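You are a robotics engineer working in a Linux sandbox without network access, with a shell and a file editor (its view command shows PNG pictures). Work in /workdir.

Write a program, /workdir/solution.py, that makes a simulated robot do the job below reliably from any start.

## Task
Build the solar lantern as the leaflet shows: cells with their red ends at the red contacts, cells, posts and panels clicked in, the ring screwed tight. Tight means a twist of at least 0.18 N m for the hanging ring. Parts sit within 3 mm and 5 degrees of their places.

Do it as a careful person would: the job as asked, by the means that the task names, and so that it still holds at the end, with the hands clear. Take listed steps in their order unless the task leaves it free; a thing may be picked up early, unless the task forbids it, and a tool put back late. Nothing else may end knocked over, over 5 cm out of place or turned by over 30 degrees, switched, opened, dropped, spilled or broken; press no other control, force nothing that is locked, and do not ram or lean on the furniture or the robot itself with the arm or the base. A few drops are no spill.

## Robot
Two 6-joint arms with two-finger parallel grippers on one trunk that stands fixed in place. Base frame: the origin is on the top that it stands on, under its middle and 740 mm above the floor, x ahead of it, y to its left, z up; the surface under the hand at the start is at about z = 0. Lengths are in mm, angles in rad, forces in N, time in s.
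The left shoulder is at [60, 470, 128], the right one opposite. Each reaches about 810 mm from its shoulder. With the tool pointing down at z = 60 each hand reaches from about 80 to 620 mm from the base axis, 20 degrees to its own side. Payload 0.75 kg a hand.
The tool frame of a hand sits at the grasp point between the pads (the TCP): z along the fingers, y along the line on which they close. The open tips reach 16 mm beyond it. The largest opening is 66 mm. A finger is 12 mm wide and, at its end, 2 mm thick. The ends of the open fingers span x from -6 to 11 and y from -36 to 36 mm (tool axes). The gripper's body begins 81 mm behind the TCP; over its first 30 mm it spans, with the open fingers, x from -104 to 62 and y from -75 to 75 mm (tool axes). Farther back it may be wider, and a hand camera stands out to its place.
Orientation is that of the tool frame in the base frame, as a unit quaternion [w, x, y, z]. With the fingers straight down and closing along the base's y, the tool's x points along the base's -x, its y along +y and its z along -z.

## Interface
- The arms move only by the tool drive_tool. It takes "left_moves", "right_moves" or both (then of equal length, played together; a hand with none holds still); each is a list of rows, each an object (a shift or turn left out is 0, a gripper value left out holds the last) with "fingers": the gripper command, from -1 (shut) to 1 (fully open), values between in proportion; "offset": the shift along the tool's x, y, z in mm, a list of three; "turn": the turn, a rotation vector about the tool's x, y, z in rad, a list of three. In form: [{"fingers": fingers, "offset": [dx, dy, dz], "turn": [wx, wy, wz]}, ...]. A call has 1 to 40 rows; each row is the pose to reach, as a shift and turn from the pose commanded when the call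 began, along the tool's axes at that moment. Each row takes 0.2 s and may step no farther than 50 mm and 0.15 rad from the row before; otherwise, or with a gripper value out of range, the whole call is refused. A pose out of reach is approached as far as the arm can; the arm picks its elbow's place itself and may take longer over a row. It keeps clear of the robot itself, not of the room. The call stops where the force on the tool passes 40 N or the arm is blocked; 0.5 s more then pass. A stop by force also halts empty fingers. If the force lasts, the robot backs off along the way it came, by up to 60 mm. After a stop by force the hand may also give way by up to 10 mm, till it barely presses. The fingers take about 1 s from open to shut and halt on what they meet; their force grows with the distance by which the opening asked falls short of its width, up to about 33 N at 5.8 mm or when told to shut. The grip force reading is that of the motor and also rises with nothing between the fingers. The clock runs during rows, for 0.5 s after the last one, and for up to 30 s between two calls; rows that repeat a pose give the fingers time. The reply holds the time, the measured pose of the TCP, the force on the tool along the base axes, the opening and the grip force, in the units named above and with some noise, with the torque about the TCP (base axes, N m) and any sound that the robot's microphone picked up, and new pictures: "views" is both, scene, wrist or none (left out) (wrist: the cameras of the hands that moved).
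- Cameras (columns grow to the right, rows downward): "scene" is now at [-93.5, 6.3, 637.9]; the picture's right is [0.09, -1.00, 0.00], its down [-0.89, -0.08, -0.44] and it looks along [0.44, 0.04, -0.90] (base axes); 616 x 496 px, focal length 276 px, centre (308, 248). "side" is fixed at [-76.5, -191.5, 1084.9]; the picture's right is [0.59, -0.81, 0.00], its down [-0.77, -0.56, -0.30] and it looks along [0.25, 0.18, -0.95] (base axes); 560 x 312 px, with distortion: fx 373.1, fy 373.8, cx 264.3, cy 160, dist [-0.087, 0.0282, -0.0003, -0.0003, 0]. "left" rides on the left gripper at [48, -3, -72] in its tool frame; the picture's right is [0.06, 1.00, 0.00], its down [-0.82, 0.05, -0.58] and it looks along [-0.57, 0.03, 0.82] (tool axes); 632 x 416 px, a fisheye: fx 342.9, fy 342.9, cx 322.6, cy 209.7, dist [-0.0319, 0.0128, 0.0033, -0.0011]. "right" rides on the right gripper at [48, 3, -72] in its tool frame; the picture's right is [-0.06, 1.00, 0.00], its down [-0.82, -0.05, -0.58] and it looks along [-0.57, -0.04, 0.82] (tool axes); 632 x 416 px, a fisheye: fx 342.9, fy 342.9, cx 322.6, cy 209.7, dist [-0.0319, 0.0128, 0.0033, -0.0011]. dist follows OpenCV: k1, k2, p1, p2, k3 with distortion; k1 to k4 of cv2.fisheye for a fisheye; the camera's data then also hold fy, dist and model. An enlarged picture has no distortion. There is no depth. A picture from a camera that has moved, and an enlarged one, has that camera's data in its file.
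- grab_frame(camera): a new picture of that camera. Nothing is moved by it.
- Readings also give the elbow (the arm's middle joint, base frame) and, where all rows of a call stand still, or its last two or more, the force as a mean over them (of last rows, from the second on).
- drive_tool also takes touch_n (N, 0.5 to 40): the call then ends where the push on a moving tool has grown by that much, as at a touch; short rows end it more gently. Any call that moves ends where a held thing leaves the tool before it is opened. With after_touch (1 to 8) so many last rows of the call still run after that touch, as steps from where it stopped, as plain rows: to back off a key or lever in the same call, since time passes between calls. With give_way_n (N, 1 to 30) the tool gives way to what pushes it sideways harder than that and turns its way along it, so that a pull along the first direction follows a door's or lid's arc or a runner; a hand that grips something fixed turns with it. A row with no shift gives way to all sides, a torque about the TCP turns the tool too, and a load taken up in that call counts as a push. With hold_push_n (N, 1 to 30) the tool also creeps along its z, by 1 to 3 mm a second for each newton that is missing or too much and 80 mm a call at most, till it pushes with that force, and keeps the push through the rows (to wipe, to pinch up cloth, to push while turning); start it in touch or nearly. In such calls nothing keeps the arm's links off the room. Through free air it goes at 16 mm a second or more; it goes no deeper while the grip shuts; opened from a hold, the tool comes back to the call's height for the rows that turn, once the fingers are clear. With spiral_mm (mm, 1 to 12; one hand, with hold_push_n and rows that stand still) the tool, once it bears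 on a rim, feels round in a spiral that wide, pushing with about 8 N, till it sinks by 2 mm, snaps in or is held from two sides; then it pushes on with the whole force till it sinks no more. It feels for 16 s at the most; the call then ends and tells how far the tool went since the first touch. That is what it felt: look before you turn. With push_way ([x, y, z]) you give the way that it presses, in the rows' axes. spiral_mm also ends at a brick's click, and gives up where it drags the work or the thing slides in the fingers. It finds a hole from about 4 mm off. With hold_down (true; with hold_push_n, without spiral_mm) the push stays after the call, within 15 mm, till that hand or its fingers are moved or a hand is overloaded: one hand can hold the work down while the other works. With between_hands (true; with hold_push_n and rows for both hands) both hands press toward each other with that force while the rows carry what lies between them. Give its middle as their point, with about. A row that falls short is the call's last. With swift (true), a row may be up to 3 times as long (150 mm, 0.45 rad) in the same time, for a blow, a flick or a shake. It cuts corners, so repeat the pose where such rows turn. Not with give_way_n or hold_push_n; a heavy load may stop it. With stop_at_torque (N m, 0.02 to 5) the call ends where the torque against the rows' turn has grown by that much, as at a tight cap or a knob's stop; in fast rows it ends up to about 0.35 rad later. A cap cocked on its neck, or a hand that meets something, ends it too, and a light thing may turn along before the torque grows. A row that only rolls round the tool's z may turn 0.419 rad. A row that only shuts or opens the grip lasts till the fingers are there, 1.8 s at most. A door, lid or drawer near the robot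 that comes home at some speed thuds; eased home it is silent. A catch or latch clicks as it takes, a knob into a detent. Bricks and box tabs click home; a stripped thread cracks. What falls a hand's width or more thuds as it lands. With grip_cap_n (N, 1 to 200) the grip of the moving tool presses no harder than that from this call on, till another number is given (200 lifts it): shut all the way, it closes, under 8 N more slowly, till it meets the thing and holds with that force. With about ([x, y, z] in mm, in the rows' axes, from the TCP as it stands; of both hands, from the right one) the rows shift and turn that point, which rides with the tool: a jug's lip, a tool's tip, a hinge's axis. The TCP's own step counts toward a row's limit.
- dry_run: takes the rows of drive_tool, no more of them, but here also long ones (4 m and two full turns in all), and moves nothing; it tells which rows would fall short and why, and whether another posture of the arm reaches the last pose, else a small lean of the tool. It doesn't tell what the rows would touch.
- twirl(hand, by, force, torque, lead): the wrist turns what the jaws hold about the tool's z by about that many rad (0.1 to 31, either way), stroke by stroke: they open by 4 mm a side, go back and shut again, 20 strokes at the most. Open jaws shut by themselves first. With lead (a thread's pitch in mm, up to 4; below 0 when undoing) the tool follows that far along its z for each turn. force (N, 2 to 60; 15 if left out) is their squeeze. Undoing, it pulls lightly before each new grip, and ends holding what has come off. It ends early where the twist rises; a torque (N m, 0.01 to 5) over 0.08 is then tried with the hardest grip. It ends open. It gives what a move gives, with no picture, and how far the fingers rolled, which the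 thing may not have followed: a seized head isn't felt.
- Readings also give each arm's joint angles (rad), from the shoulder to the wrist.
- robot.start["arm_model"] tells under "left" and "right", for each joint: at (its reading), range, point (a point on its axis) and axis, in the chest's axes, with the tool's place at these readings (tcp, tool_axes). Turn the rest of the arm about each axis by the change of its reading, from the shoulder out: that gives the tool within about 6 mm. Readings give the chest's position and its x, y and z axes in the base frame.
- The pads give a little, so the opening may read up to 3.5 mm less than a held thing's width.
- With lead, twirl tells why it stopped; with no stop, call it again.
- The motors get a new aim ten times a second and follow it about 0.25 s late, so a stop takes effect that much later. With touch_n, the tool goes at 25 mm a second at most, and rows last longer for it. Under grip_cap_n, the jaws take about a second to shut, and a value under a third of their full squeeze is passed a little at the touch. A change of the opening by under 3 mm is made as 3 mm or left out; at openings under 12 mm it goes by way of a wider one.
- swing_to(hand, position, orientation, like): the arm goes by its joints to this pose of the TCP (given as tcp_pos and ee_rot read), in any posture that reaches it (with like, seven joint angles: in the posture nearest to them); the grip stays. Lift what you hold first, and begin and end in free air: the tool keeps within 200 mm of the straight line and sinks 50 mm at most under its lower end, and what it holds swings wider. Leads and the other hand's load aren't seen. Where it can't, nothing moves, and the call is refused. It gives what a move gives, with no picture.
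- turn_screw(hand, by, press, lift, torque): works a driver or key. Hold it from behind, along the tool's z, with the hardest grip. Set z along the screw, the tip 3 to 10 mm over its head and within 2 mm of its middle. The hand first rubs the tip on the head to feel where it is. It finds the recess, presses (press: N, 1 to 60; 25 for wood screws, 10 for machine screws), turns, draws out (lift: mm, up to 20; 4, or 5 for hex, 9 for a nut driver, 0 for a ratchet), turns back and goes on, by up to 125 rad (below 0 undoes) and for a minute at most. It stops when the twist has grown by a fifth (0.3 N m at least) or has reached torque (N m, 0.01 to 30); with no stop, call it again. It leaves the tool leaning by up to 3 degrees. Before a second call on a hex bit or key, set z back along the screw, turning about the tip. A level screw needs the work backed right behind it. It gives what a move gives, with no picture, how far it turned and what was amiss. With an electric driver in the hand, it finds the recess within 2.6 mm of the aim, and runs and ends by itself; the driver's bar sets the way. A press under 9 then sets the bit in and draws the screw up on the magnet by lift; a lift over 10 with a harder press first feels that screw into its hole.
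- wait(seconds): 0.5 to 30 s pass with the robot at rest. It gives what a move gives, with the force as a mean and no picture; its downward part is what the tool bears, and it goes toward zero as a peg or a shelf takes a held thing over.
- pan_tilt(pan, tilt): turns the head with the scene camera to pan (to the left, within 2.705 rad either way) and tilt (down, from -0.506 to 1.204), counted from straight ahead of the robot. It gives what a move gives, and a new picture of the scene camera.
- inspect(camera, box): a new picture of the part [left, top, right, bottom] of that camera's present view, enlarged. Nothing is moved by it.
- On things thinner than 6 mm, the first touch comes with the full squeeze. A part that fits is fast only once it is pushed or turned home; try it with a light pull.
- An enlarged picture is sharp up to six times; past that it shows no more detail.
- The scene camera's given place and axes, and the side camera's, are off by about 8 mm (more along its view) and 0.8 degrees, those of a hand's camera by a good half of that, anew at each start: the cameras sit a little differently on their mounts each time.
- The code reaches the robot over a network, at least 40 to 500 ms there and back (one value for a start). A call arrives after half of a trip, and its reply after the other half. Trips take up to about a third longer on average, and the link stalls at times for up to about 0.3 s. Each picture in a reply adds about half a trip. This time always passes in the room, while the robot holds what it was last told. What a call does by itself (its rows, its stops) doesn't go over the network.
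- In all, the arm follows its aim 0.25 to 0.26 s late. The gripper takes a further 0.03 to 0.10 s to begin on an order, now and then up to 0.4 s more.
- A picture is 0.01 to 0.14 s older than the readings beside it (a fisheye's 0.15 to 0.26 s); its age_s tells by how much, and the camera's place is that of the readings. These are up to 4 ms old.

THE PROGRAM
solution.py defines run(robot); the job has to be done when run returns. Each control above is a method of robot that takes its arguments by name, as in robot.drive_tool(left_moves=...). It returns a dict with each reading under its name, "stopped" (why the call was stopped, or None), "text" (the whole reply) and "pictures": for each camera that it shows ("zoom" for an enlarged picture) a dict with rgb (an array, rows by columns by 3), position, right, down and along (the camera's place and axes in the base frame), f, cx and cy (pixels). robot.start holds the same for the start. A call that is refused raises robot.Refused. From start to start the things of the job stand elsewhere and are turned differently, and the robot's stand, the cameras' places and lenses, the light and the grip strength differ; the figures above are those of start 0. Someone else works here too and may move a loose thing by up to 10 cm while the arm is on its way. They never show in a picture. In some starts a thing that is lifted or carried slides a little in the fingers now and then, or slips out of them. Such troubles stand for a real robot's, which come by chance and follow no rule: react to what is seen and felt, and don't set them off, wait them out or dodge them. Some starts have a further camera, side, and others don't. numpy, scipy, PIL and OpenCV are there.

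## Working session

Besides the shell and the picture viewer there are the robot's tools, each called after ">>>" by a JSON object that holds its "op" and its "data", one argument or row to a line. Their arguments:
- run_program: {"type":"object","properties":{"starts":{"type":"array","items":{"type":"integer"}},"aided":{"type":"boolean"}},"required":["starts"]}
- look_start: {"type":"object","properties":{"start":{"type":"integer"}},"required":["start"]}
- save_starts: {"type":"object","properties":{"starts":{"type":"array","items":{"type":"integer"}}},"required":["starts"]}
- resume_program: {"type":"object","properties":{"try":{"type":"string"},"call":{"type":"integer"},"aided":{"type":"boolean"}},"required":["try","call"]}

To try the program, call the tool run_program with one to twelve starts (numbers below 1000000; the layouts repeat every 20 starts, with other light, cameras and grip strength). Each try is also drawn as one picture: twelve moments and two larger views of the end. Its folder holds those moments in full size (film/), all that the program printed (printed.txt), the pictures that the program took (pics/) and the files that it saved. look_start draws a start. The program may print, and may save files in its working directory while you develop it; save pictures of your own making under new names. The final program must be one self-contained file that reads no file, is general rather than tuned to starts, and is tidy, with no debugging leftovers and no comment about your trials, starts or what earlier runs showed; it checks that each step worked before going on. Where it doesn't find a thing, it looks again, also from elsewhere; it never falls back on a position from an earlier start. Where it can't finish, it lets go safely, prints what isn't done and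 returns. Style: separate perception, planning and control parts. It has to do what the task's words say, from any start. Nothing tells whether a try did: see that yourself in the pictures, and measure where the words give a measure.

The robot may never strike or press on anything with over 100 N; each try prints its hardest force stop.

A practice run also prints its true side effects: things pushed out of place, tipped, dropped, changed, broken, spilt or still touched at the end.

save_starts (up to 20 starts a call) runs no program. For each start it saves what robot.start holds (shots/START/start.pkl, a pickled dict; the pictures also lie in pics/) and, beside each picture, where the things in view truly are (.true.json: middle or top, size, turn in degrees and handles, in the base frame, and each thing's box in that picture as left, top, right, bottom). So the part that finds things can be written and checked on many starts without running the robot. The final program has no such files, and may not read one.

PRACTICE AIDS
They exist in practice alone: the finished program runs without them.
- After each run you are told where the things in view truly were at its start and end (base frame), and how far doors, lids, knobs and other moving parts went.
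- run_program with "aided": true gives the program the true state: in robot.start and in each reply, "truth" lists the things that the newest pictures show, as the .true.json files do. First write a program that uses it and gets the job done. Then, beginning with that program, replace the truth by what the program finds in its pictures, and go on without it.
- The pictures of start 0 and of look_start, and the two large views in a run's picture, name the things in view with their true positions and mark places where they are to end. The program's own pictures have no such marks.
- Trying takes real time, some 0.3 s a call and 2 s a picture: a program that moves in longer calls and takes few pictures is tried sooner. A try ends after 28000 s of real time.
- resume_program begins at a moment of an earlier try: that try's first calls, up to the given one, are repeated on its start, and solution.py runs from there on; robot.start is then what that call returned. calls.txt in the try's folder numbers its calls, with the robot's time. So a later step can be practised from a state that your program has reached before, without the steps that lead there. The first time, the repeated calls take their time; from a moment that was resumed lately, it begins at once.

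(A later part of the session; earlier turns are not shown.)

```bash
cd /workdir && cat lg.sh && cat src/z_dev.py 2>/dev/null | head -5; cat z_dev.py | head -120
```

```text
#!/bin/bash
# lg.sh RUN FROM [TO]
sed -n "/=== STEP $2 /,/=== STEP ${3:-99} /p" /workdir/runs/$1*/log.txt | sed 's/; scene.*//; s/  */ /g; s/ [0-9]*s\]/]/; s/\[ /[/g; s/ Room//; s/refine/R/' | grep -v "${4:-XXXX}" | cut -c1-${W:-200}
import pickle,io,os,time,base64,zlib,traceback,types
from PIL import Image
np.set_printoptions(precision=2,suppress=True,linewidth=220)
class DEV: quiet=0; calls=0; n=0; depth=0; link=None; truth=None; snaps=True; t0=time.time(); keep=False
def LOG(*a):
    t=DEV.link.reply.get('clock',0) if DEV.link else 0
    with open('log.txt','a') as f: print(f'[{DEV.calls} {t:.0f}s]'+' '*DEV.depth,*a,file=f)
def tw(t): return ' '.join(f'{x:.1f}' for x in t[:3])+' |'+' '.join(f'{x:.1f}' for x in np.degrees(t[3:6]))
def ps(p): return f'({p.p[0]:.1f},{p.p[1]:.1f},{p.p[2]:.1f} y{p.yaw:.1f} l{p.lean:.1f})'
def nm(b):
    if hasattr(b,'kind'): return b.kind.name
    for h in (DEV.link.hands if DEV.link else []):
        if b is h.tool: return h.side+'.tool'
        if b is h.camera: return h.side+'.cam'
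        if b is h.pinch: return 'pinch'
        if b in h.fingers: return 'finger'
    return 'scene' if b.shape is None else 'body'
def SNAP(view,bodies,others,label=''):
    DEV.n+=1
    if not DEV.snaps: return DEV.n
    os.makedirs('o',exist_ok=True)
    im=np.clip(view.rgb,0,255).astype(np.uint8).copy()
    for b in bodies:
        o=Outline(view,b,others,5)
        if not len(o): continue
        o.search(3); w=o.match(1.4)[1]
        for p,x in zip(o.pixels,w): cv2.circle(im,(int(p[0]*16),int(p[1]*16)),14,(0,0,255) if x>.5 else (255,0,255),-1,cv2.LINE_AA,4)
    cv2.putText(im,f'{DEV.n} c{DEV.calls} {label}',(4,18),0,.6,(255,128,0),2)
    Image.fromarray(im).save(f'o/{DEV.n:04d}.jpg',quality=88); return DEV.n
def report(fit,sights,what):
    ns=[SNAP(v,bs,fit.others,what) for v,bs in sights[-2:]]
    bodies=list(dict.fromkeys(b for _,bs in sights for b in bs))
    sup=', '.join(f'{nm(b)} {fit.support([b])[0]:.2f}/{fit.support([b])[1]:.0f}' for b in bodies)
    LOG(what,ns,sup,';','; '.join(f'{nm(n)} {tw(d)}' for n,d in zip(fit.nodes,fit.drift().reshape(-1,6))))
def hush(fn,after=None):
    def w(*a,**k):
        DEV.quiet+=1
        try: r=fn(*a,**k)
        finally: DEV.quiet-=1
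        if after and not DEV.quiet: after(r,*a,**k)
        return r
    return w
Fit.refine=hush(Fit.refine,lambda r,s,sights,*a,**k:report(s,sights,'refine'))
Fit.acquire=hush(Fit.acquire,lambda r,s,v,bs,*a,**k:report(s,[(v,bs)],'acquire'))
find_parts=hush(find_parts,lambda r,vs,kinds,others,*a,**k:LOG('found',len(r),'of',len(kinds),[SNAP(v,r,others+r,'find') for v in vs],'; '.join(nm(p)+ps(p.pose) for p in r)))
_call=Link.call
def call(self,name,**k):
    DEV.link=self; r=_call(self,name,**k); DEV.calls+=1
    if r.get('truth'): DEV.truth=r['truth']
    extra=[l for l in r['text'].split('\n') if l and not l.startswith(('left_','right_','chest','head','clock','taken')) and 'joints allow' not in l and 'cy of its own' not in l]
    if r.get('stopped') or extra: LOG('CALL',name,r.get('stopped'),extra)
    return r
Link.call=call
def fmt(x):
    if isinstance(x,Pose): return ps(x)
    if isinstance(x,Body): return nm(x)
    if isinstance(x,Hand): return x.side
    if isinstance(x,Kind): return x.name
    if isinstance(x,(float,np.floating)): return f'{x:.2f}'
    if isinstance(x,(list,tuple)): return '['+','.join(fmt(y) for y in x[:6])+']'
    if isinstance(x,(np.ndarray,int,str,bool,np.bool_)) or x is None: return str(x)
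    return type(x).__name__
def trace(cls,name,after=None):
    fn=getattr(cls,name)
    def w(self,*a,**k):
        head=' '.join([name,*[fmt(x) for x in a if not isinstance(x,np.ndarray)]])
        if cls is not Arm: LOG('>',head)
        DEV.depth+=1
        try: r=fn(self,*a,**k)
        except Setback as e: LOG('!',name,e); raise
        finally: DEV.depth-=1
        x=after(self,r,*a,**k) if after else None
        if r is not None or x: LOG('<',head if cls is Arm else name,'' if r is None else fmt(r),x or '')
        return r
    setattr(cls,name,w)
def _persist(o):
    if isinstance(o,type) and globals().get(o.__name__) is o and o.__module__==Pose.__module__: return ('g',o.__name__)
    if isinstance(o,Kind): return ('g',next(n for n,v in globals().items() if v is o))
    if isinstance(o,Shape):
        for n,v in globals().items():
            if isinstance(v,Kind) and v.shape is o: return ('s',n)
    if DEV.link and o is DEV.link.robot: return ('r',)
def SAVE(name,obj):
    with open(name,'wb') as f:
        p=pickle.Pickler(f); p.persistent_id=_persist; p.dump(obj)
def LOAD(data,robot=None):
    u=pickle.Unpickler(io.BytesIO(data)); u.persistent_load=lambda i: robot if i[0]=='r' else globals()[i[1]] if i[0]=='g' else globals()[i[1]].shape
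    return u.load()
def _slim(self):
    rgb=np.clip(self.rgb if getattr(self,'keep',0) else self.rgb[:8,:8],0,255).astype(np.uint8); f=io.BytesIO(); Image.fromarray(rgb).save(f,'JPEG',quality=97,subsampling=0)
    return dict(vars(self),gradients={},halved=None,smooth=None,rgb=f.getvalue())
def _fat(self,d):
    vars(self).update(d); self.rgb=np.array(Image.open(io.BytesIO(self.rgb)) if isinstance(self.rgb,bytes) else self.rgb).astype(np.float32); self.smooth=cv2.GaussianBlur(self.rgb,(0,0),0.7)
View.__getstate__=_slim; View.__setstate__=_fat
Link.__getstate__=lambda s: dict(vars(s),reply={k:v for k,v in s.reply.items() if k!='pictures'})
def TRUTH(parts):
    T=DEV.truth or []; T=T['things'] if isinstance(T,dict) else T; out=[]
    for p in parts:
        c=[x for x in T if p.kind.name.split()[-1].lower() in x['name'].lower()]
        if c:
            x=min(c,key=lambda x:np.linalg.norm(p.centre-x['centre'])); out.append(f"{nm(p)} {p.centre-x['centre']} y{wrap(p.pose.yaw-x['yaw'],p.kind.period or 1):.1f}")
    LOG('truth:','; '.join(out))
def _st(s):
    h=s.hand; r=s.link.reply; x=f"F{np.array(r[h.side+'_force'])} w{h.width:.1f}"
    return x+(f' load{ps(DEV.bench.base.pose.inv()@h.load.pose)}' if h.load and DEV.bench.base and DEV.bench.base is not h.load and abs(h.load.pose.p[1])<140 else '')
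def _miss(s,goal): return 'miss '+str(s.hand.tool.pose.p-goal.p)+str(np.degrees(rotvec(s.hand.tool.pose.R@goal.R.T)))+' '+_st(s)
trace(Arm,'travel',lambda s,r,room,goal:_miss(s,goal))
trace(Arm,'slide',lambda s,r,goal,*a,**k:_miss(s,goal))
trace(Arm,'dip',lambda s,r,goal,point,h:f'miss {s.hand.tool.pose(point)-goal(point)} droop{s.droop[3:5]*1e3} '+_st(s))
for n in('press','relax','roll'): trace(Arm,n,lambda s,r,*a,**k:_st(s))
for n in list(vars(Builder)):
    if not n.startswith('_') and n not in ('build','rise','tight','clicks_due','draw_out','stand_lantern','over','height'): trace(Builder,n)
for n in ('locate','check_grip','find_lantern','survey','search'): trace(Bench,n)
_solve=Calibration.solve
def solve(s):
    r=_solve(s); DEV.cal=r; return r
Calibration.solve=solve
confirm=hush(confirm,lambda r,v,p,*a,**k:LOG('confirm',nm(p),f'{r:.2f}'))
_track=Bench.track; _merit=Fit.merit
def merit(s,view):
```

```bash
cd /workdir && W=170 ./lg.sh 037_start27 16 17 | head -70; echo ------; W=170 ./lg.sh 037_start38 16 17 | grep -n -B12 -A6 "CALL" | head -80
```

```text
[1216] === STEP 16 call 1216 real 1926 setbacks 0
[1216] > install solar panel (0.0,31.0,128.8 y0.0 l0.0)
[1216] > fetch solar panel (0.0,31.0,128.8 y0.0 l0.0)
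[1216] > take solar panel Grasp
[1216] > grasp solar panel Grasp
[1218] < travel (340.0,422.9,240.0 y170.5 l180.0) miss [0.78 0.08 -0.65][0.14 -0.13 -0.05] F[2.8 -0.3 1.7] w33.1
[1219] < travel (18.6,-225.3,78.4 y-90.4 l179.9) miss [-1.24 1.21 -0.37][0.39 -0.12 -0.21] F[0.5 3.4 2.7] w32.7
[1220] > locate right solar panel
[1223] track solar panel [358, 359] 1.00/287 0.97/175 => 0.6 0.6 -1.0 |-0.0 -0.7 -0.1
[1223] < locate 1.33 
[1225] < slide (19.2,-225.5,52.8 y-90.5 l179.2) miss [-1.01 0.3 0.91][0.44 -0.03 -0.03] F[-1.5 0.9 3. ] w37.6
[1226] < slide (19.2,-225.8,32.8 y-90.5 l179.2) miss [0.81 1.73 -0.13][0.25 -0.1 -0.02] F[-1.2 1.2 3.4] w37.6
[1227] < slide (19.2,-225.8,32.8 y-90.5 l179.2) miss [-0.42 1.04 -0.31][0.13 0.16 -0.2 ] F[-1.2 4.4 -1.6] w37.6
[1229] < slide (18.9,-225.1,57.0 y-90.8 l179.4) miss [-1.27 -0.6 -0.83][-0.07 0. -0.09] F[0.6 0.1 -4.4] w25.1
[1229] > check_grip right
[1232] track solar panel [360, 361] 0.95/297 0.80/116 => -1.1 0.2 0.0 |0.6 -0.2 0.3
[1232] < fetch right 
[1232] > insert right (0.0,31.0,128.8 y0.0 l0.0)
[1233] < travel (245.3,0.6,158.9 y-74.1 l179.1) miss [0.05 -1.75 3.52][0.22 0.18 -0.03] F[4.8 9.4 2.6] w25.1 load(1.7,30.5,144.5 y-0.0 l0.3)
[1233] > enter right (-0.0,31.0,128.8 y-0.0 l0.0)
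[1233] > size_up right (-0.0,31.0,128.8 y-0.0 l0.0)
[1233] > check_grip right
[1236] track solar panel [362, 363] 0.76/236 0.95/153 | 0.67/207 0.88/123 | 0.76/239 0.97/152 | 0.77/240 0.96/154 => -0.1 0.1 0.3 |-0.7 -0.1 0.1
[1239] R [364, 365] roof 0.85/552, solar panel 0.84/350 ; base -4.3 -1.4 -0.7 |-0.0 -0.1 -1.6
[1240] < slide (241.4,2.6,158.0 y-75.5 l178.7) miss [0.47 -0.42 1.07][0.05 0.06 0.19] F[3.8 10.2 1.3] w25.1 load(0.7,31.1,143.0 y0.2 l1.2)
[1241] < dip (241.6,3.1,147.6 y-75.5 l179.8) 7 miss [-0.17 -1.7 4.1 ] droop[-1.31 -5.29] F[-4.4 -12.5 -3.9] w25.1 load(1.6,30.4,134.9 y-0.1 l0.2)
[1244] R [366, 367] roof 0.82/556, solar panel 0.93/129 ; base 0.2 -0.0 -0.6 |-0.1 -0.1 -0.1
[1245] < dip (241.6,2.9,147.7 y-75.5 l179.8) 3.50 miss [0.47 0.73 4.36] droop[-1.81 -6.88] F[-1.6 -3.9 0.2] w25.1 load(-0.6,31.6,135.2 y0.2 l0.6)
[1246] < dip (241.6,2.9,147.7 y-75.5 l179.8) -4.50 miss [-0.1 -0.23 0.51] droop[-1.81 -6.88] F[-4.4 -9.8 1.4] w25.1 load(0.2,30.8,131.3 y-0.0 l0.4)
[1246] < enter True 
[1246] > lower right (-0.0,31.0,128.8 y-0.0 l0.0)
[1247] < slide (241.6,2.9,142.7 y-75.5 l179.8) miss [-0.09 -0.08 5.5 ][0.34 -0.06 0.03] F[5.6 11.4 5.2] w25.1 load(-0.0,30.9,131.5 y0.0 l0.3)
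[1250] R [368, 369] roof 0.79/579, solar panel 0.82/111 ; base -0.0 0.3 -0.5 |0.0 -0.1 0.1
[1251] < relax F[0.4 -2.2 -2.1] w25.1 load(0.3,30.6,131.4 y-0.0 l0.3)
[1251] < lower True 
[1251] < insert (-0.0,31.0,128.8 y-0.0 l0.0) 
[1251] > fasten right (-0.0,31.0,128.8 y-0.0 l0.0)
[1251] > let_go right base (-0.0,31.0,128.8 y-0.0 l0.0)
[1253] < slide (241.1,1.9,188.3 y-75.4 l179.7) miss [-0.38 1.15 0.1 ][0.04 0.13 0.03] F[-5.1 -13.2 -4.6] w28.9
[1254] > secure solar panel
[1254] > push solar panel
[1257] < travel (236.9,35.9,169.8 y115.7 l168.0) miss [0.08 -1.23 0.09][-0.07 0.07 0.31] F[7.4 15.5 2.9] w0.0
[1258] < slide (236.9,35.9,154.8 y115.7 l168.0) miss [-0.34 -0.32 0.35][-0.09 0.03 0.19] F[7.7 17.4 3.4] w0.0
[1259] < slide (236.9,35.9,147.8 y115.7 l168.0) miss [-0.57 -0.71 4.25][0.28 -0.14 0.21] F[7. 17.2 4.9] w0.0
[1259] > press_home right 34 8
[1260] < press int64 F[4.4 9.5 11.5] w0.0
[1261] < press int64 F[-3.3 -10.9 6.4] w0.0
[1262] < press int64 F[-2.9 -8.4 12.6] w0.0
[1263] < press int64 F[4.3 5.3 21.4] w0.0
[1264] CALL drive_tool None ['heard: snap, pop']
[1264] < press int64 F[4. 8.1 24.3] w0.0
[1265] < press int64 F[-1.3 -5.8 25.4] w0.0
[1266] < press int64 F[-2.4 -8. 26.3] w0.0
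[1267] CALL drive_tool stopped in row 4 (right hand): the force on the tool passed its limit at 40 N (the readings are from after the stop); the commanded pose is now the
[1267] ! press the arm was stopped in row 4 (right hand): the force on the tool passed its limit at 40 N (the readings are from after the stop); the commanded pose is now
[1267] ! press_home the arm was stopped in row 4 (right hand): the force on the tool passed its limit at 40 N (the readings are from after the stop); the commanded pose i
[1267] ! push the arm was stopped in row 4 (right hand): the force on the tool passed its limit at 40 N (the readings are from after the stop); the commanded pose is now 
[1267] ! secure the arm was stopped in row 4 (right hand): the force on the tool passed its limit at 40 N (the readings are from after the stop); the commanded pose is no
[1267] ! install the arm was stopped in row 4 (right hand): the force on the tool passed its limit at 40 N (the readings are from after the stop); the commanded pose is n
[1267] === STEP 16r1 call 1267
[1267] > recover
[1267] > withdraw left
[1267] > withdraw right
[1268] CALL drive_tool None ['heard: pop', 'stops so far: 1, the hardest at 40 N']
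[1269] CALL swing_to None ['heard: snap', 'stops so far: 1, the hardest at 40 N']
[1270] CALL drive_tool None ['heard: pop', 'stops so far: 1, the hardest at 40 N']
[1270] < slide (241.8,34.7,181.1 y115.2 l168.0) miss [0.94 -0.96 1.5 ][-0.03 -0.13 0.02] F[-6.5 -14.4 -4.2] w6.1
[1271] CALL drive_tool None ['stops so far: 1, the hardest at 40 N']
[1271] < travel (340.0,-423.1,240.0 y-170.5 l180.0) miss [0.73 0.69 1.09][0.01 -0.04 0.05] F[4.7 1.7 2.5] w6.1
[1271] > find_lantern
------
43-[972] < slide (230.5,37.3,156.5 y-63.7 l180.0) miss [2.14 -2.06 -1.81][-0.3 0.11 -0.2 ] F[-2.8 -13.5 -2.9] w0.0
44-[973] < slide (230.5,37.3,156.5 y-63.7 l180.0) miss [2.55 -1.47 -2.02][-0.14 0.05 -0.39] F[-1.3 -8. -1.6] w0.0
45-[974] < slide (230.5,37.3,156.5 y-63.7 l180.0) miss [2.02 -0.34 0.55][-0.06 -0.09 -0.1 ] F[-3.7 -15.7 -5. ] w0.0
46-[975] < slide (230.5,37.3,149.5 y-63.7 l180.0) miss [2.66 -0.22 4.14][0.46 -0.46 -0.11] F[6.9 15.8 6. ] w0.0
47-[975] > press_home right 34 7
48-[976] < press int64 F[-2.1 -9.7 3.2] w0.0
49-[977] < press int64 F[-0.7 -1.7 13. ] w0.0
50-[978] < press int64 F[2.2 6.4 19.4] w0.0
51-[979] < press int64 F[-1.6 -7.2 16.2] w0.0
52-[980] < press int64 F[-1.5 -2.7 23.1] w0.0
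53-[981] < press int64 F[3.6 9.2 32.7] w0.0
54-[982] < press int64 F[2.5 12.7 37. ] w0.0
55:[983] CALL drive_tool stopped in row 2 (right hand): the force on the tool passed its limit at 40 N (the readings are from after the stop); the commanded pose is now the 
56-[983] ! press the arm was stopped in row 2 (right hand): the force on the tool passed its limit at 40 N (the readings are from after the stop); the commanded pose is now 
57-[983] ! press_home the arm was stopped in row 2 (right hand): the force on the tool passed its limit at 40 N (the readings are from after the stop); the commanded pose is
58-[983] ! push the arm was stopped in row 2 (right hand): the force on the tool passed its limit at 40 N (the readings are from after the stop); the commanded pose is now t
59-[983] ! secure the arm was stopped in row 2 (right hand): the force on the tool passed its limit at 40 N (the readings are from after the stop); the commanded pose is now
60-[983] ! install the arm was stopped in row 2 (right hand): the force on the tool passed its limit at 40 N (the readings are from after the stop); the commanded pose is no
61-[983] === STEP 16r1 call 983
62-[983] > recover
63-[983] > withdraw left
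64-[983] > withdraw right
65:[984] CALL drive_tool None ['stops so far: 1, the hardest at 40 N']
66:[985] CALL swing_to None ['stops so far: 1, the hardest at 40 N']
67:[986] CALL drive_tool None ['stops so far: 1, the hardest at 40 N']
68-[986] < slide (236.0,35.7,182.9 y-64.3 l178.3) miss [0.46 0.43 0.36][0.32 -0.1 -0.18] F[-4.6 -14.6 -4.8] w6.1
69:[987] CALL drive_tool None ['stops so far: 1, the hardest at 40 N']
70-[987] < travel (340.0,-423.0,240.0 y-170.5 l180.0) miss [2.92 -0.19 0.17][0.34 0.21 0.15] F[6.1 1.7 2.9] w6.1
71-[987] > find_lantern
72-[988] track deck [280] 0.78/550 | 0.78/554 | 0.78/551 => -0.3 -2.2 0.5 |-0.3 0.3 -0.1
73-[988] > survey
74-[991] confirm solar panel 0.90
75-[991] found 0 of 0 [281, 282, 283] 
76-[991] === STEP 16 call 991 real 1756 setbacks 1
77-[991] > install solar panel (0.0,31.0,128.8 y0.0 l0.0)
78-[991] > secure solar panel
79-[991] > push solar panel
80:[992] CALL drive_tool None ['stops so far: 1, the hardest at 40 N']
81:[993] CALL drive_tool None ['stops so far: 1, the hardest at 40 N']
82-[993] < travel (230.8,32.8,171.8 y111.3 l180.0) miss [-2.51 1. -0.93][0.15 -0.07 0.15] F[-1.8 10.3 -2. ] w0.0
83:[994] CALL drive_tool None ['stops so far: 1, the hardest at 40 N']
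84-[994] < slide (230.8,32.8,156.8 y111.3 l180.0) miss [0.7 0.84 -0.25][-0.19 -0.19 0.22] F[0.4 -1.8 3.6] w0.0
85:[995] CALL drive_tool None ['stops so far: 1, the hardest at 40 N']
86-[995] < slide (230.8,32.8,149.8 y111.3 l180.0) miss [0.71 0.72 2.54][-0.34 -0.24 0.22] F[2.2 -1.5 11.6] w0.0
87-[995] > press_home left 34 7
88:[996] CALL drive_tool None ['stops so far: 1, the hardest at 40 N']
89-[996] < press int64 F[1.3 -0.8 13.4] w0.0
90:[997] CALL drive_tool None ['stops so far: 1, the hardest at 40 N']
91-[997] < press int64 F[2.8 -2.7 16.5] w0.0
92:[998] CALL drive_tool None ['stops so far: 1, the hardest at 40 N']
93-[998] < press int64 F[2. -2.6 19.8] w0.0
94:[999] CALL drive_tool None ['stops so far: 1, the hardest at 40 N']
95-[999] < press int64 F[2.2 -4.4 22.7] w0.0
96:[1000] CALL drive_tool None ['heard: snap', 'stops so far: 1, the hardest at 40 N']
97-[1000] < press int64 F[0.9 -0.9 25.3] w0.0
98:[1001] CALL drive_tool None ['stops so far: 1, the hardest at 40 N']
99-[1001] < relax F[1.7 -4.6 1. ] w0.0
100:[1002] CALL drive_tool None ['stops so far: 1, the hardest at 40 N']
101-[1002] < slide (231.4,34.0,176.5 y111.8 l179.0) miss [-1.45 1.4 0.9 ][0.11 -0.09 0.08] F[1. -0.5 -4.1] w0.0
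102-[1002] clicks 7
103-[1002] TRUE base (201.0,26.0,0.0 y-73.0 l0.0) 
104-[1002] === STEP 17 call 1002 real 1791 setbacks 0
```

```bash
cd /workdir && W=170 ./lg.sh 037_start27 16r1 99 "stops so far: ., the hardest at 40 N'\]$" | grep -v "CALL drive_tool None \['stops" | head -90; grep -n "heard" runs/037_start27/log.txt | cut -c1-110; ls runs/037_start27; cat runs/037_start27/printed.txt | tail
```

```text
[1267] === STEP 16r1 call 1267
[1267] > recover
[1267] > withdraw left
[1267] > withdraw right
[1270] < slide (241.8,34.7,181.1 y115.2 l168.0) miss [0.94 -0.96 1.5 ][-0.03 -0.13 0.02] F[-6.5 -14.4 -4.2] w6.1
[1271] < travel (340.0,-423.1,240.0 y-170.5 l180.0) miss [0.73 0.69 1.09][0.01 -0.04 0.05] F[4.7 1.7 2.5] w6.1
[1271] > find_lantern
[1272] track deck [370] 0.82/588 | 0.82/586 | 0.82/586 => 1.2 0.9 0.3 |-0.2 0.1 -0.6
[1272] > survey
[1275] confirm solar panel 0.90
[1275] found 0 of 0 [371, 372, 373] 
[1275] === STEP 16 call 1275 real 2026 setbacks 1
[1275] > install solar panel (0.0,31.0,128.8 y0.0 l0.0)
[1275] > secure solar panel
[1275] > push solar panel
[1277] < travel (237.7,36.7,170.4 y112.4 l168.0) miss [1.03 0.22 -1.55][0.04 -0.24 0.01] F[-4.1 7.9 -3.4] w0.0
[1278] < slide (237.7,36.7,155.4 y112.4 l168.0) miss [0.14 0.6 -2.74][0.25 0.01 -0.34] F[0.7 -1.9 3. ] w0.0
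[1279] < slide (237.7,36.7,155.4 y112.4 l168.0) miss [0.08 -0.27 0.72][0.16 0.07 -0.06] F[0.2 0.6 -4.3] w0.0
[1280] < slide (237.7,36.7,148.4 y112.4 l168.0) miss [-0.31 -0.48 2.55][-0.6 -0. 0.05] F[3.5 -6.1 8.2] w0.0
[1280] > press_home left 34 8
[1281] < press int64 F[-1.2 1.9 8.6] w0.0
[1282] < relax F[-2.6 3.4 -0.5] w0.0
[1283] < slide (237.4,36.3,176.1 y112.4 l167.4) miss [0.27 -0.3 0.42][-0.06 0.17 -0.08] F[0.7 -0.7 -4.3] w0.0
[1283] > push post
[1285] < travel (250.6,-9.3,165.6 y111.7 l180.0) miss [0.45 0.53 0.53][-0.22 0.09 -0.22] F[5.9 -13.7 4. ] w0.0
[1286] < slide (250.6,-9.3,150.6 y111.7 l180.0) miss [-0.41 0.14 -0.24][-0.04 0.05 -0.01] F[0.7 -0.8 6.4] w0.0
[1287] < slide (250.6,-9.3,143.6 y111.7 l180.0) miss [-0.4 0.03 6.68][-0.34 -0.21 -0.06] F[1.9 -4.3 15.2] w0.0
[1287] > press_home left 22 8
[1288] < press int64 F[0.4 -3.7 13.2] w0.0
[1289] < press int64 F[-4. 6.2 12.3] w0.0
[1290] < relax F[-2.1 4.6 -2.6] w0.0
[1291] < slide (250.3,-9.0,175.4 y111.7 l179.8) miss [-0.11 0.49 -3.11][0.02 0.11 0.03] F[-4.2 11.2 -3.1] w0.0
[1291] > push post
[1293] < travel (229.3,80.3,165.6 y113.5 l180.0) miss [1.68 -0.37 -1.35][0.31 -0.07 -0.15] F[0.7 0.1 2.8] w0.0
[1294] < slide (229.3,80.3,150.6 y113.5 l180.0) miss [-0.55 1.49 -0.13][0.41 0.09 0.14] F[2.4 -2.9 6.1] w0.0
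[1295] < slide (229.3,80.3,150.6 y113.5 l180.0) miss [0.38 -0.72 0.09][-0.26 -0.05 0.06] F[-0.5 0.7 -2.4] w0.0
[1296] < slide (229.3,80.3,143.6 y113.5 l180.0) miss [0.05 -1.14 6.77][-0.62 -0.22 -0.02] F[-0.2 0.1 13.4] w0.0
[1296] > press_home left 22 9
[1297] < press int64 F[-3. 5.8 8.8] w0.0
[1298] < press int64 F[-2. 4.2 13.3] w0.0
[1299] < press int64 F[0.2 0.3 17.8] w0.0
[1300] < press int64 F[-2.8 4.9 19.7] w0.0
[1301] < press int64 F[-1.7 2.5 24.2] w0.0
[1302] < relax F[1. -1.3 3.2] w0.0
[1303] < slide (229.4,79.1,175.3 y113.6 l179.5) miss [0.41 0.13 0.97][-0.25 -0.05 0.07] F[0. -0.6 -4.6] w0.0
[1303] > push post
[1305] < travel (180.4,-26.1,165.8 y103.6 l180.0) miss [-1.37 -0.22 0.37][0.09 0.18 -0.1 ] F[3.3 -14.7 3.4] w0.0
[1306] < slide (180.4,-26.1,150.8 y103.6 l180.0) miss [-1. 1.54 -1.33][-0.18 0.13 -0.11] F[3.3 -14.2 2.4] w0.0
[1307] < slide (180.4,-26.1,150.8 y103.6 l180.0) miss [-0.51 0.94 -1.53][0.02 0.16 0.04] F[-4.4 12.6 -4.9] w0.0
[1308] < slide (180.4,-26.1,150.8 y103.6 l180.0) miss [-0.51 0.52 -0.13][-0.02 0.16 0.03] F[-4.2 11.6 -2.9] w0.0
[1309] < slide (180.4,-26.1,143.8 y103.6 l180.0) miss [-0.03 0.14 4.4 ][-0.32 -0.14 -0.01] F[0.5 -0.8 11.1] w0.0
[1309] > press_home left 22 9
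[1310] < press int64 F[3.2 -5.3 13.9] w0.0
[1311] < press int64 F[-1. 4. 11.7] w0.0
[1312] < press int64 F[1.5 -3.4 20.8] w0.0
[1313] < press int64 F[-2.8 7.7 18.9] w0.0
[1314] < press int64 F[-1.1 -0.6 25.8] w0.0
[1315] < relax F[-2.1 8.4 -2.9] w0.0
[1316] < slide (180.5,-25.6,173.6 y103.6 l179.4) miss [0.37 -0.34 -1.7 ][-0.08 -0.03 0.14] F[-2.2 10.2 -4.2] w0.0
[1316] clicks 8
[1316] TRUE base (205.0,27.0,0.0 y-76.0 l0.0) 
[1316] === STEP 17 call 1316 real 2118 setbacks 0
[1316] > install solar panel (0.0,-31.0,128.8 y0.0 l0.0)
[1316] > fetch solar panel (0.0,-31.0,128.8 y0.0 l0.0)
[1316] > take solar panel Grasp
[1316] > grasp solar panel Grasp
[1317] < travel (340.0,422.9,240.0 y170.5 l180.0) miss [3.17 -1.57 -1.38][0.59 -0.14 -0.55] F[4.6 -1. 2.6] w0.0
[1318] < travel (18.3,-255.2,77.8 y-90.3 l170.1) miss [-0.46 -0.04 0.58][-0.06 0.11 -0.4 ] F[1. 3.6 1.1] w6.1
[1319] > locate right solar panel
[1322] track solar panel [374, 375] 1.00/283 0.82/62 => 0.4 0.3 -0.7 |-0.1 -0.2 -0.3
[1322] < locate 0.82 
[1324] < slide (18.9,-259.8,52.3 y-90.6 l169.9) miss [0.17 1.19 1.86][0.44 -0.2 -0.09] F[-1.4 2.2 3. ] w38.0
[1325] < slide (18.9,-263.3,32.6 y-90.6 l169.9) miss [0.75 1.08 0.1 ][0.17 0.03 0.28] F[0.2 0.8 3.1] w38.0
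[1326] < slide (18.9,-263.3,32.6 y-90.6 l169.9) miss [0.75 0.88 0. ][0.13 0.03 0.29] F[0.7 1.4 1.4] w38.0
[1328] < slide (18.9,-262.9,57.6 y-90.8 l169.8) miss [0.06 -2.28 -1.4 ][-0.55 -0.05 0.04] F[0.7 -0.4 -4.8] w25.1
[1328] > check_grip right
[1331] track solar panel [376, 377] 0.93/229 0.51/19 | 0.93/229 0.52/20 | 0.74/183 0.63/23 | 0.93/229 0.53/20 => -0.7 0.1 0.2 |0.3 -0.2 -0.2
[1331] < fetch right 
[1331] > insert right (0.0,-31.0,128.8 y0.0 l0.0)
[1333] < travel (184.1,-20.1,159.4 y103.2 l170.0) miss [0.53 -0.93 0.27][-0.1 0.19 -0. ] F[-2.5 -8.4 -2.8] w25.1 load(1.0,-30.8,141.0 y180.0 l0.2)
[1333] > enter right (-0.0,-31.0,128.8 y-180.0 l0.0)
[1333] > size_up right (-0.0,-31.0,128.8 y-180.0 l0.0)
[1333] > check_grip right
[1336] track solar panel [378, 379] 0.68/172 1.00/187 | 0.71/166 0.13/26 | 0.67/170 1.00/187 | 0.68/173 1.00/187 => 0.0 0.1 -0.1 |1.2 -0.0 0.3
[1339] R [380, 381] roof 0.83/448, solar panel 0.76/346 ; base 2.1 -0.1 -0.8 |-0.0 -0.1 -0.2
[1340] < slide (183.2,-22.6,158.7 y103.5 l168.8) miss [-0.24 0.75 -0.4 ][-0.24 0.18 0.1 ] F[3.5 9.1 0.9] w25.1 load(-0.6,-31.3,141.2 y-179.9 l1.0)
[1341] < dip (183.4,-22.0,148.5 y103.3 l170.0) 7 miss [-0.34 -0.98 6.05] droop[-0.72 -5.41] F[-3.3 -5.8 -2.2] w25.1 load(0.9,-31.6,136.8 y179.9 l0.2)
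[1344] R [382, 383] roof 0.80/441, solar panel 0.99/183 ; base -0.3 0.3 -0.8 |0.0 -0.0 0.0
[1345] < dip (183.6,-21.8,148.6 y103.4 l170.0) 3.50 miss [-0.52 -1.3 3.08] droop[-0.98 -2.11] F[-2.6 -5.8 -0.5] w25.1 load(1.1,-31.8,133.9 y-179.8 l0.2)
[1346] < dip (183.6,-21.8,148.6 y103.4 l170.0) -4.50 miss [-0.28 -0.43 -0.35] droop[-0.98 -2.11] F[-3. -8.9 1. ] w25.1 load(0.4,-31.4,130.5 y-179.9 l0.5)
116:[150 270s]     CALL drive_tool None ['heard: snap']
181:[210 348s]     CALL drive_tool None ['heard: snap']
428:[440 671s]     CALL drive_tool None ['heard: snap']
476:[481 730s]     CALL drive_tool None ['heard: snap']
524:[522 785s]     CALL drive_tool None ['heard: snap']
571:[562 839s]     CALL drive_tool None ['heard: snap']
731:[703 1042s]     CALL drive_tool None ['heard: pop']
733:[704 1043s]     CALL drive_tool None ['heard: snap, pop']
751:[719 1066s]      CALL drive_tool None ['heard: snap']
842:[798 1181s]    CALL drive_tool None ['heard: pop']
865:[819 1216s]      CALL drive_tool None ['heard: snap']
1245:[1210 1821s]     CALL drive_tool None ['heard: snap']
1248:[1212 1825s]     CALL drive_tool None ['heard: pop']
1252:[1214 1828s]    CALL drive_tool None ['heard: snap']
1306:[1264 1913s]      CALL drive_tool None ['heard: snap, pop']
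1310:[1267 1918s]      CALL drive_tool stopped in row 4 (right hand): the force on the tool passed its limit a
1320:[1268 1919s]   CALL drive_tool None ['heard: pop', 'stops so far: 1, the hardest at 40 N']
1321:[1269 1920s]    CALL swing_to None ['heard: snap', 'stops so far: 1, the hardest at 40 N']
1322:[1270 1922s]    CALL drive_tool None ['heard: pop', 'stops so far: 1, the hardest at 40 N']
1345:[1281 1946s]      CALL drive_tool None ['heard: snap', 'stops so far: 1, the hardest at 40 N']
1349:[1283 1949s]     CALL drive_tool None ['heard: pop', 'stops so far: 1, the hardest at 40 N']
1362:[1289 1960s]      CALL drive_tool None ['heard: snap', 'stops so far: 1, the hardest at 40 N']
1366:[1291 1963s]     CALL drive_tool None ['heard: pop', 'stops so far: 1, the hardest at 40 N']
1374:[1295 1971s]     CALL drive_tool None ['heard: snap', 'stops so far: 1, the hardest at 40 N']
1379:[1297 1974s]      CALL drive_tool None ['heard: pop', 'stops so far: 1, the hardest at 40 N']
1381:[1298 1975s]      CALL drive_tool None ['heard: snap', 'stops so far: 1, the hardest at 40 N']
1383:[1299 1977s]      CALL drive_tool None ['heard: pop', 'stops so far: 1, the hardest at 40 N']
1389:[1302 1982s]      CALL drive_tool None ['heard: snap', 'stops so far: 1, the hardest at 40 N']
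1391:[1303 1984s]     CALL drive_tool None ['heard: pop', 'stops so far: 1, the hardest at 40 N']
1403:[1309 1995s]     CALL drive_tool None ['heard: snap', 'stops so far: 1, the hardest at 40 N']
1508:[1365 2088s]      CALL drive_tool None ['heard: pop', 'stops so far: 1, the hardest at 40 N']
1510:[1366 2090s]      CALL drive_tool None ['heard: snap, snap', 'stops so far: 1, the hardest at 40 N']
1512:[1367 2092s]      CALL drive_tool None ['heard: pop', 'stops so far: 1, the hardest at 40 N']
1514:[1368 2094s]     CALL drive_tool None ['heard: snap', 'stops so far: 1, the hardest at 40 N']
calls.txt
film
film.png
k
log.txt
o
pics
printed.txt
solution.py
state0.pkl
state1.pkl
state10.pkl
state11.pkl
state12.pkl
state13.pkl
state14.pkl
state14r1.pkl
state14r2.pkl
state14r3.pkl
state15.pkl
state16.pkl
state16r1.pkl
state17.pkl
state2.pkl
state2r1.pkl
state3.pkl
state4.pkl
state5.pkl
state6.pkl
state7.pkl
state8.pkl
state9.pkl
Step 3: the deck doesn't go home.
Step 15: the seal doesn't enter.
Step 15: the seal doesn't enter.
Step 15: the seal doesn't enter.
Step 17: the arm was stopped in row 4 (right hand): the force on the tool passed its limit at 40 N (the readings are from after the stop); the commanded pose is now the measured one.
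done 18 unheard -1
```

```bash
cd /workdir && for d in runs/03[0-7]_start*; do echo -n "$d: "; grep -E "heard:|=== STEP" $d/log.txt | sed -E "s/.*=== STEP ([0-9r]+).*/<\1>/; s/.*heard: ([a-z, ]+).*/\1/; s/snap/+/g; s/pop/-/g; s/, //g" | tr '\n' ' ' | sed -E 's/(<[0-9r]+> )+(<[0-9r]+>)/\2/g'; echo; done; W=200 ./lg.sh 037_start27 15 16 | tail -45 | cut -c1-120
```

```text
runs/030_start21: <0> + <1> + <5> + <6> + <7> + <8> + <9> 
runs/030_start27: <0> + <1> + <5> + <6> + <7> + <8> + <9> 
runs/030_start28: <0> + <1> + <5> + <6> + <7> + - + <8> + <10> 
runs/030_start29: <0> + <1> + <5> + <6> + <7> + <8> + <11> - + - + <12> -- + + <13> - + <16> + <17> + 
runs/031_start21: <0> + <1> + <5> + <6> + <7> + <8> + <9> - +- -+ - <10> - + <12> 
runs/031_start27: <0> + <1> 
runs/031_start28: <0> + <1> + <5> + <6> + <7> + <8> + <9> - + <12> 
runs/031_start29: <0> + <1> + <5> + <6> + <7> + <8> + <10> - + <11> - + - - + <12> - <12> -- <12> + <12> 
runs/031_start34: <0> + <1> + <5> + <6> + <7> + <8> + <9> - - + + <10> - + <12> - + 
runs/031_start35: <0r7> 
runs/031_start38: <0> + <1> + <5> + <6> + <7> + <8> + <9> 
runs/031_start39: <0> + <1> + <5> + <6> + <7> + <8> + <9> - + <12> 
runs/032_start27: 
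runs/033_start27: 
runs/034_start27: 
runs/035_start27: 
runs/036_start27: 
runs/037_start27: <0> + <1> + <5> + <6> + <7> + <8> + <11> - +- + <13> - + <15> + - + <16> +- + <16r1> - + - <16> + - + - + - + - + - + <17> - ++ - + 
runs/037_start34: <0> + <1> + <5> + <6> + <7> + <8> + <10> - <10> + <10> - + <13r7> 
runs/037_start35: <0> + <1> + <5> + <6> + <7> + <8> + <9> - - + + <11> - + <13> 
runs/037_start38: <0> + <1> + <5> + <6> + <7> + <8> + <9> - + <13> - + <16> + <17> + 
[1163] < relax F[1.1 -0.7 -0.2] w5.3 load(-4.4,-0.7,150.8 y19.7 l3.0)
[1166] < roll -3.14 -0.11 F[2.2 -4.6 -0.2] w50.2 load(-2.6,0.0,149.4 y-160.8 l4.3)
[1168] < press 4 F[-0.1 1.4 5.7] w6.8 load(-3.1,-0.1,149.3 y-160.3 l4.3)
[1169] < roll 0.80 0.11 F[-2.9 6.8 1.7] w6.8 load(-3.2,1.0,149.1 y154.2 l4.8)
[1170] < roll 0.80 0.12 F[-1.6 2.7 1.7] w6.8 load(-2.6,1.5,149.0 y108.6 l4.9)
[1171] < roll 0.80 0.11 F[0.1 1.5 0.9] w6.8 load(-2.3,1.4,149.1 y62.8 l4.2)
[1172] < roll 0.75 0.14 F[-0.5 -0.7 3.5] w6.8 load(-2.7,0.8,149.1 y19.6 l2.9)
[1173] < relax F[-1.2 3.5 -0.6] w6.8 load(-3.0,0.9,149.3 y19.5 l3.0)
[1176] < roll -3.14 -0.12 F[3.3 -7.8 2.4] w49.4 load(0.2,2.1,149.7 y-160.8 l4.9)
[1178] < press 4 F[-2.5 4.7 2.7] w6.5 load(0.1,1.0,149.4 y-160.5 l4.9)
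[1179] < roll 0.80 0.14 F[-0.9 0.7 4.6] w6.1 load(0.3,-1.3,149.6 y153.8 l5.8)
[1180] < roll 0.80 0.16 F[-2.5 4.3 4.9] w6.1 load(-1.1,-2.6,149.5 y107.9 l5.6)
[1181] < roll 0.80 0.15 F[-2.2 5.1 4. ] w6.1 load(-3.4,-2.2,149.1 y61.8 l4.7)
[1182] < roll 0.74 0.10 F[-0.9 1.7 7.3] w6.1 load(-4.2,-0.9,149.1 y20.0 l3.3)
[1183] < relax F[0.3 0.9 0. ] w6.1 load(-4.6,-0.9,149.2 y20.0 l3.4)
[1186] < roll -3.14 -0.11 F[1. -4.5 1.3] w49.8 load(-2.3,0.2,147.9 y-160.6 l4.3)
[1188] < press 4 F[0.2 -2.9 7.3] w6.8 load(-2.6,-0.1,147.9 y-160.2 l4.2)
[1189] < roll 0.80 0.11 F[0.7 -1.2 8.4] w6.8 load(-2.5,0.3,148.0 y154.4 l5.2)
[1190] < roll 0.80 0.14 F[-1.1 2.6 5.1] w6.8 load(-2.2,0.4,148.0 y108.4 l5.4)
[1191] < roll 0.80 0.16 F[-1.1 2.6 2. ] w6.8 load(-2.8,0.4,147.9 y62.4 l4.6)
[1192] < roll 0.74 0.13 F[-3.3 4.5 0.5] w6.8 load(-3.1,0.1,147.5 y19.8 l3.5)
[1193] < relax F[0.5 -2.6 0.2] w6.8 load(-3.1,0.2,147.6 y19.8 l3.5)
[1196] < roll -3.14 -0.11 F[1.4 -4.2 0. ] w50.5 load(-1.0,0.8,147.9 y-160.9 l4.5)
[1198] < press 4 F[-2.1 2.5 4.2] w6.8 load(-1.0,0.4,147.8 y-160.3 l4.6)
[1199] < roll 0.80 0.13 F[-2.9 5.3 2. ] w6.8 load(-1.0,-0.9,147.9 y154.1 l5.7)
[1200] < roll 0.80 0.14 F[0.4 -2.2 9.2] w6.8 load(-1.7,-1.8,147.8 y108.1 l5.9)
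[1201] < roll 0.80 0.15 F[-1.6 2.6 4.8] w6.8 load(-3.1,-1.9,147.3 y62.1 l5.2)
[1202] < roll 0.74 0.16 F[-2.1 5.8 1.6] w6.8 load(-4.0,-1.0,146.9 y19.7 l4.0)
[1203] < relax F[0. -1.6 -0.3] w6.8 load(-4.0,-1.0,147.0 y19.8 l4.0)
[1206] < roll -3.14 -0.08 F[0.2 1.3 -1.6] w50.2 load(-2.2,0.0,147.6 y-160.5 l4.2)
[1208] < press 4 F[-1.8 5.3 3. ] w6.8 load(-2.5,-0.5,147.3 y-160.1 l4.1)
[1209] < roll 0.80 0.18 F[-0.2 2.3 7.9] w6.8 load(-2.7,-0.8,147.5 y154.6 l5.4)
[1210] CALL drive_tool None ['heard: snap']
[1210] < roll 0.80 0.28 F[2. -3. 9.2] w7.2 load(-3.3,-1.2,147.6 y108.9 l6.0)
[1211] < press 12 F[-1. 1.6 11.8] w7.2 load(-3.4,-1.3,147.5 y108.9 l6.0)
[1212] CALL drive_tool None ['heard: pop']
[1212] < roll 0.67 0.47 F[2.6 -7.7 16.8] w7.2 load(-3.3,-0.8,147.6 y71.3 l5.8)
[1213] < relax F[2. -7.9 2.6] w7.2 load(-3.8,-1.2,147.7 y71.4 l5.8)
[1213] > let_go left base (0.0,0.0,147.7 y71.4 l0.0)
[1214] CALL drive_tool None ['heard: snap']
[1215] < slide (208.4,33.0,225.5 y-1.4 l176.5) miss [1.52 2.84 0.89][0.05 0.19 0.18] F[-3.9 10.1 -6. ] w16.3
[1216] > secure ring
[1216] clicks 7
[1216] TRUE base (204.0,28.0,0.0 y-75.0 l0.0) 
[1216] === STEP 16 call 1216 real 1926 setbacks 0
```

```bash
cd /workdir && W=150 ./lg.sh 037_start27 13 14 | sed -n 14,75p
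```

```text
[768] > check_grip right
[771] track roof [252, 253] 0.75/153 0.84/282 | 0.73/151 0.85/283 | 0.72/146 0.85/282 | 0.73/150 0.85/283 => -1.0 0.1 -0.3 |-0.2 0.2 -0.8
[771] < fetch right 
[771] > insert right (0.0,0.0,118.2 y0.0 l0.0)
[772] < travel (203.3,26.7,202.0 y-104.8 l167.9) miss [-0.67 -0.23 0.1 ][0.01 -0. -0.5 ] F[-3.2 -11.6 -5.5] w24.3 load(0.0,-1.1,170.1 y179.5 l0.0)
[772] > enter right (0.0,0.0,118.2 y180.0 l0.0)
[772] > size_up right (0.0,0.0,118.2 y180.0 l0.0)
[772] > check_grip right
[775] track roof [254, 255] 0.67/135 0.80/241 | 0.67/136 0.48/144 | 0.67/135 0.80/241 | 0.67/136 0.48/145 => -0.0 0.0 0.1 |0.0 -0.1 0.1
[778] R [256, 257] deck 0.91/147, base 1.00/272, post 0.00/0, post 0.94/112, post 0.88/165, post 0.00/0, roof 0.66/262 ; base -0.4 -0.5 -0.0 |0.2 -0.2
[779] < slide (200.5,25.6,202.8 y-104.6 l166.8) miss [1.51 -1.34 -0.41][-0.16 -0.09 0.16] F[3.7 13.7 2.5] w24.3 load(2.7,0.8,170.6 y-179.8 l1.1)
[780] < slide (200.5,25.6,202.8 y-104.6 l166.8) miss [-0.38 0.85 1.09][0.23 0.15 0.16] F[-3. -12.5 -5.8] w24.3 load(-0.2,-0.4,172.1 y-179.8 l1.4)
[781] < slide (200.5,25.6,202.8 y-104.6 l166.8) miss [0.12 -0.83 -2.29][-0.26 0.15 -0.11] F[1.6 4.6 0.5] w24.3 load(1.8,-0.5,168.7 y179.9 l0.9)
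[782] < dip (200.9,27.0,191.9 y-104.6 l168.0) 7 miss [0.22 -1.02 8.07] droop[-3.22 -0.23] F[-1.7 -6.4 -1.6] w24.3 load(1.2,0.1,168.1 y179.9 l1.0)
[785] R [258, 259] deck 0.95/149, base 1.00/272, post 0.00/0, post 0.89/116, post 0.90/165, post 0.00/0, roof 0.89/243 ; base -0.1 0.2 0.0 |0.2 -0.2 -
[786] < dip (201.0,27.1,192.0 y-104.6 l168.0) 3.50 miss [-0.33 0.54 5.42] droop[-2.52 -2.59] F[-1.3 -5. -1.5] w24.3 load(-0.4,0.0,165.4 y-179.8 l1.0)
[787] < dip (201.0,27.1,192.0 y-104.6 l168.0) -4.50 miss [-0.51 1.68 -2.84] droop[-2.52 -2.59] F[-0.7 -4.6 -0.7] w24.3 load(-1.6,0.1,157.2 y179.9 l0.3
[787] < enter True 
[787] > lower right (0.0,0.0,118.2 y180.0 l0.0)
[788] < slide (201.0,27.1,180.0 y-104.6 l168.0) miss [0.73 0.71 1.24][0.13 -0.19 -0.07] F[2.9 11.3 2.2] w24.3 load(-0.4,1.1,149.2 y179.9 l0.2)
[789] < slide (201.0,27.1,160.2 y-104.6 l168.0) miss [0.64 0.2 1.84][0.08 -0.09 -0.28] F[1.3 1.4 2.9] w24.3 load(0.0,0.8,130.0 y179.7 l0.1)
[792] R [260, 261] deck 0.90/141, base 0.99/324, post 0.00/0, post 0.93/60, post 0.93/117, post 0.00/0, roof 0.96/226 ; base 0.1 0.5 -0.8 |-0.0 -0.2 -
[793] < slide (202.2,27.1,146.3 y-104.7 l168.1) miss [0.41 0.3 3.3 ][0.35 -0.18 -0.2 ] F[-0.2 4.4 10.2] w24.3 load(-0.3,0.6,118.5 y179.8 l0.4)
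[796] R [262, 263] deck 0.83/130, base 0.99/351, post 0.00/0, post 0.88/53, post 0.93/104, post 0.00/0, roof 0.96/230 ; base -0.0 0.5 -0.8 |-0.1 -0.2 
[797] < relax F[1.2 3.4 2.2] w24.3 load(-0.6,0.0,118.4 y179.9 l0.6)
[797] < lower True 
[797] < insert (0.0,0.0,118.2 y180.0 l0.0) 
[797] > fasten right (0.0,0.0,118.2 y180.0 l0.0)
[797] > let_go right base (0.0,0.0,118.2 y180.0 l0.0)
[798] CALL drive_tool None ['heard: pop']
[799] < slide (200.8,20.0,189.0 y-104.8 l167.3) miss [-1.25 -0.3 2.36][0.35 0.01 0.08] F[-0.8 -1.7 -4.2] w28.5
[800] > secure roof
[800] > push post
[802] < travel (251.1,-4.0,165.1 y-112.3 l180.0) miss [-1.08 0.89 0.9 ][0.4 -0.05 0.18] F[-1.8 -4.9 -0.7] w0.0
[803] < slide (251.1,-4.0,150.1 y-112.3 l180.0) miss [-0.02 0.35 0. ][0.1 -0.14 0. ] F[1.6 3.3 3.3] w0.0
[804] < slide (251.1,-4.0,143.1 y-112.3 l180.0) miss [0.19 0.37 5.1 ][0.11 -0.15 -0.01] F[3.1 6.7 11.7] w0.0
[804] > press_home right 22 6
[805] < press int64 F[-1.5 -3.6 7.5] w0.0
[806] < press int64 F[-3.4 -9. 9.8] w0.0
[807] < press int64 F[-0.8 -3.5 16. ] w0.0
[808] < press int64 F[-2.7 -6.5 17.9] w0.0
[809] < press int64 F[-1. -4. 20.8] w0.0
[810] < relax F[-0.4 -0.2 0.3] w0.0
[811] < slide (251.1,-3.3,173.3 y-112.3 l179.9) miss [-0.51 0.14 0.19][0.13 0.02 0.04] F[-4.4 -10.6 -3.9] w0.0
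[811] > push post
[813] < travel (181.7,-23.9,165.3 y-105.3 l180.0) miss [0.9 -0.25 -0.37][-0.03 -0.2 -0.07] F[3.3 11.5 2.2] w0.0
[814] < slide (181.7,-23.9,150.3 y-105.3 l180.0) miss [1.05 -0.91 0.24][-0.25 -0.05 -0.14] F[0.1 1.9 3.4] w0.0
[815] < slide (181.7,-23.9,150.3 y-105.3 l180.0) miss [0.15 0.2 0.04][0.06 0.17 0.12] F[0.6 5.3 2.5] w0.0
[816] < slide (181.7,-23.9,143.3 y-105.3 l180.0) miss [0.47 0.32 4.42][0.09 -0.1 0.06] F[1.5 2.1 9. ] w0.0
[816] > press_home right 22 6
[817] < press int64 F[-2. -7.5 5.7] w0.0
[818] < press int64 F[-0.8 -4.6 11.7] w0.0
[819] CALL drive_tool None ['heard: snap']
[819] < press int64 F[-1.7 -6.5 14.8] w0.0
[820] < relax F[0.4 0.5 2.5] w0.0
[821] < slide (182.2,-23.1,172.9 y-105.2 l179.9) miss [-0.5 0.34 1.62][0.15 0.08 0.01] F[-1.1 -1.1 -4.3] w0.0
[821] clicks 6
[821] TRUE base (205.0,26.0,0.0 y-73.0 l0.0) lantern roof [-1. 1.] z119.0 y-1 t0
[821] === STEP 14 call 821 real 1106 setbacks 0
```

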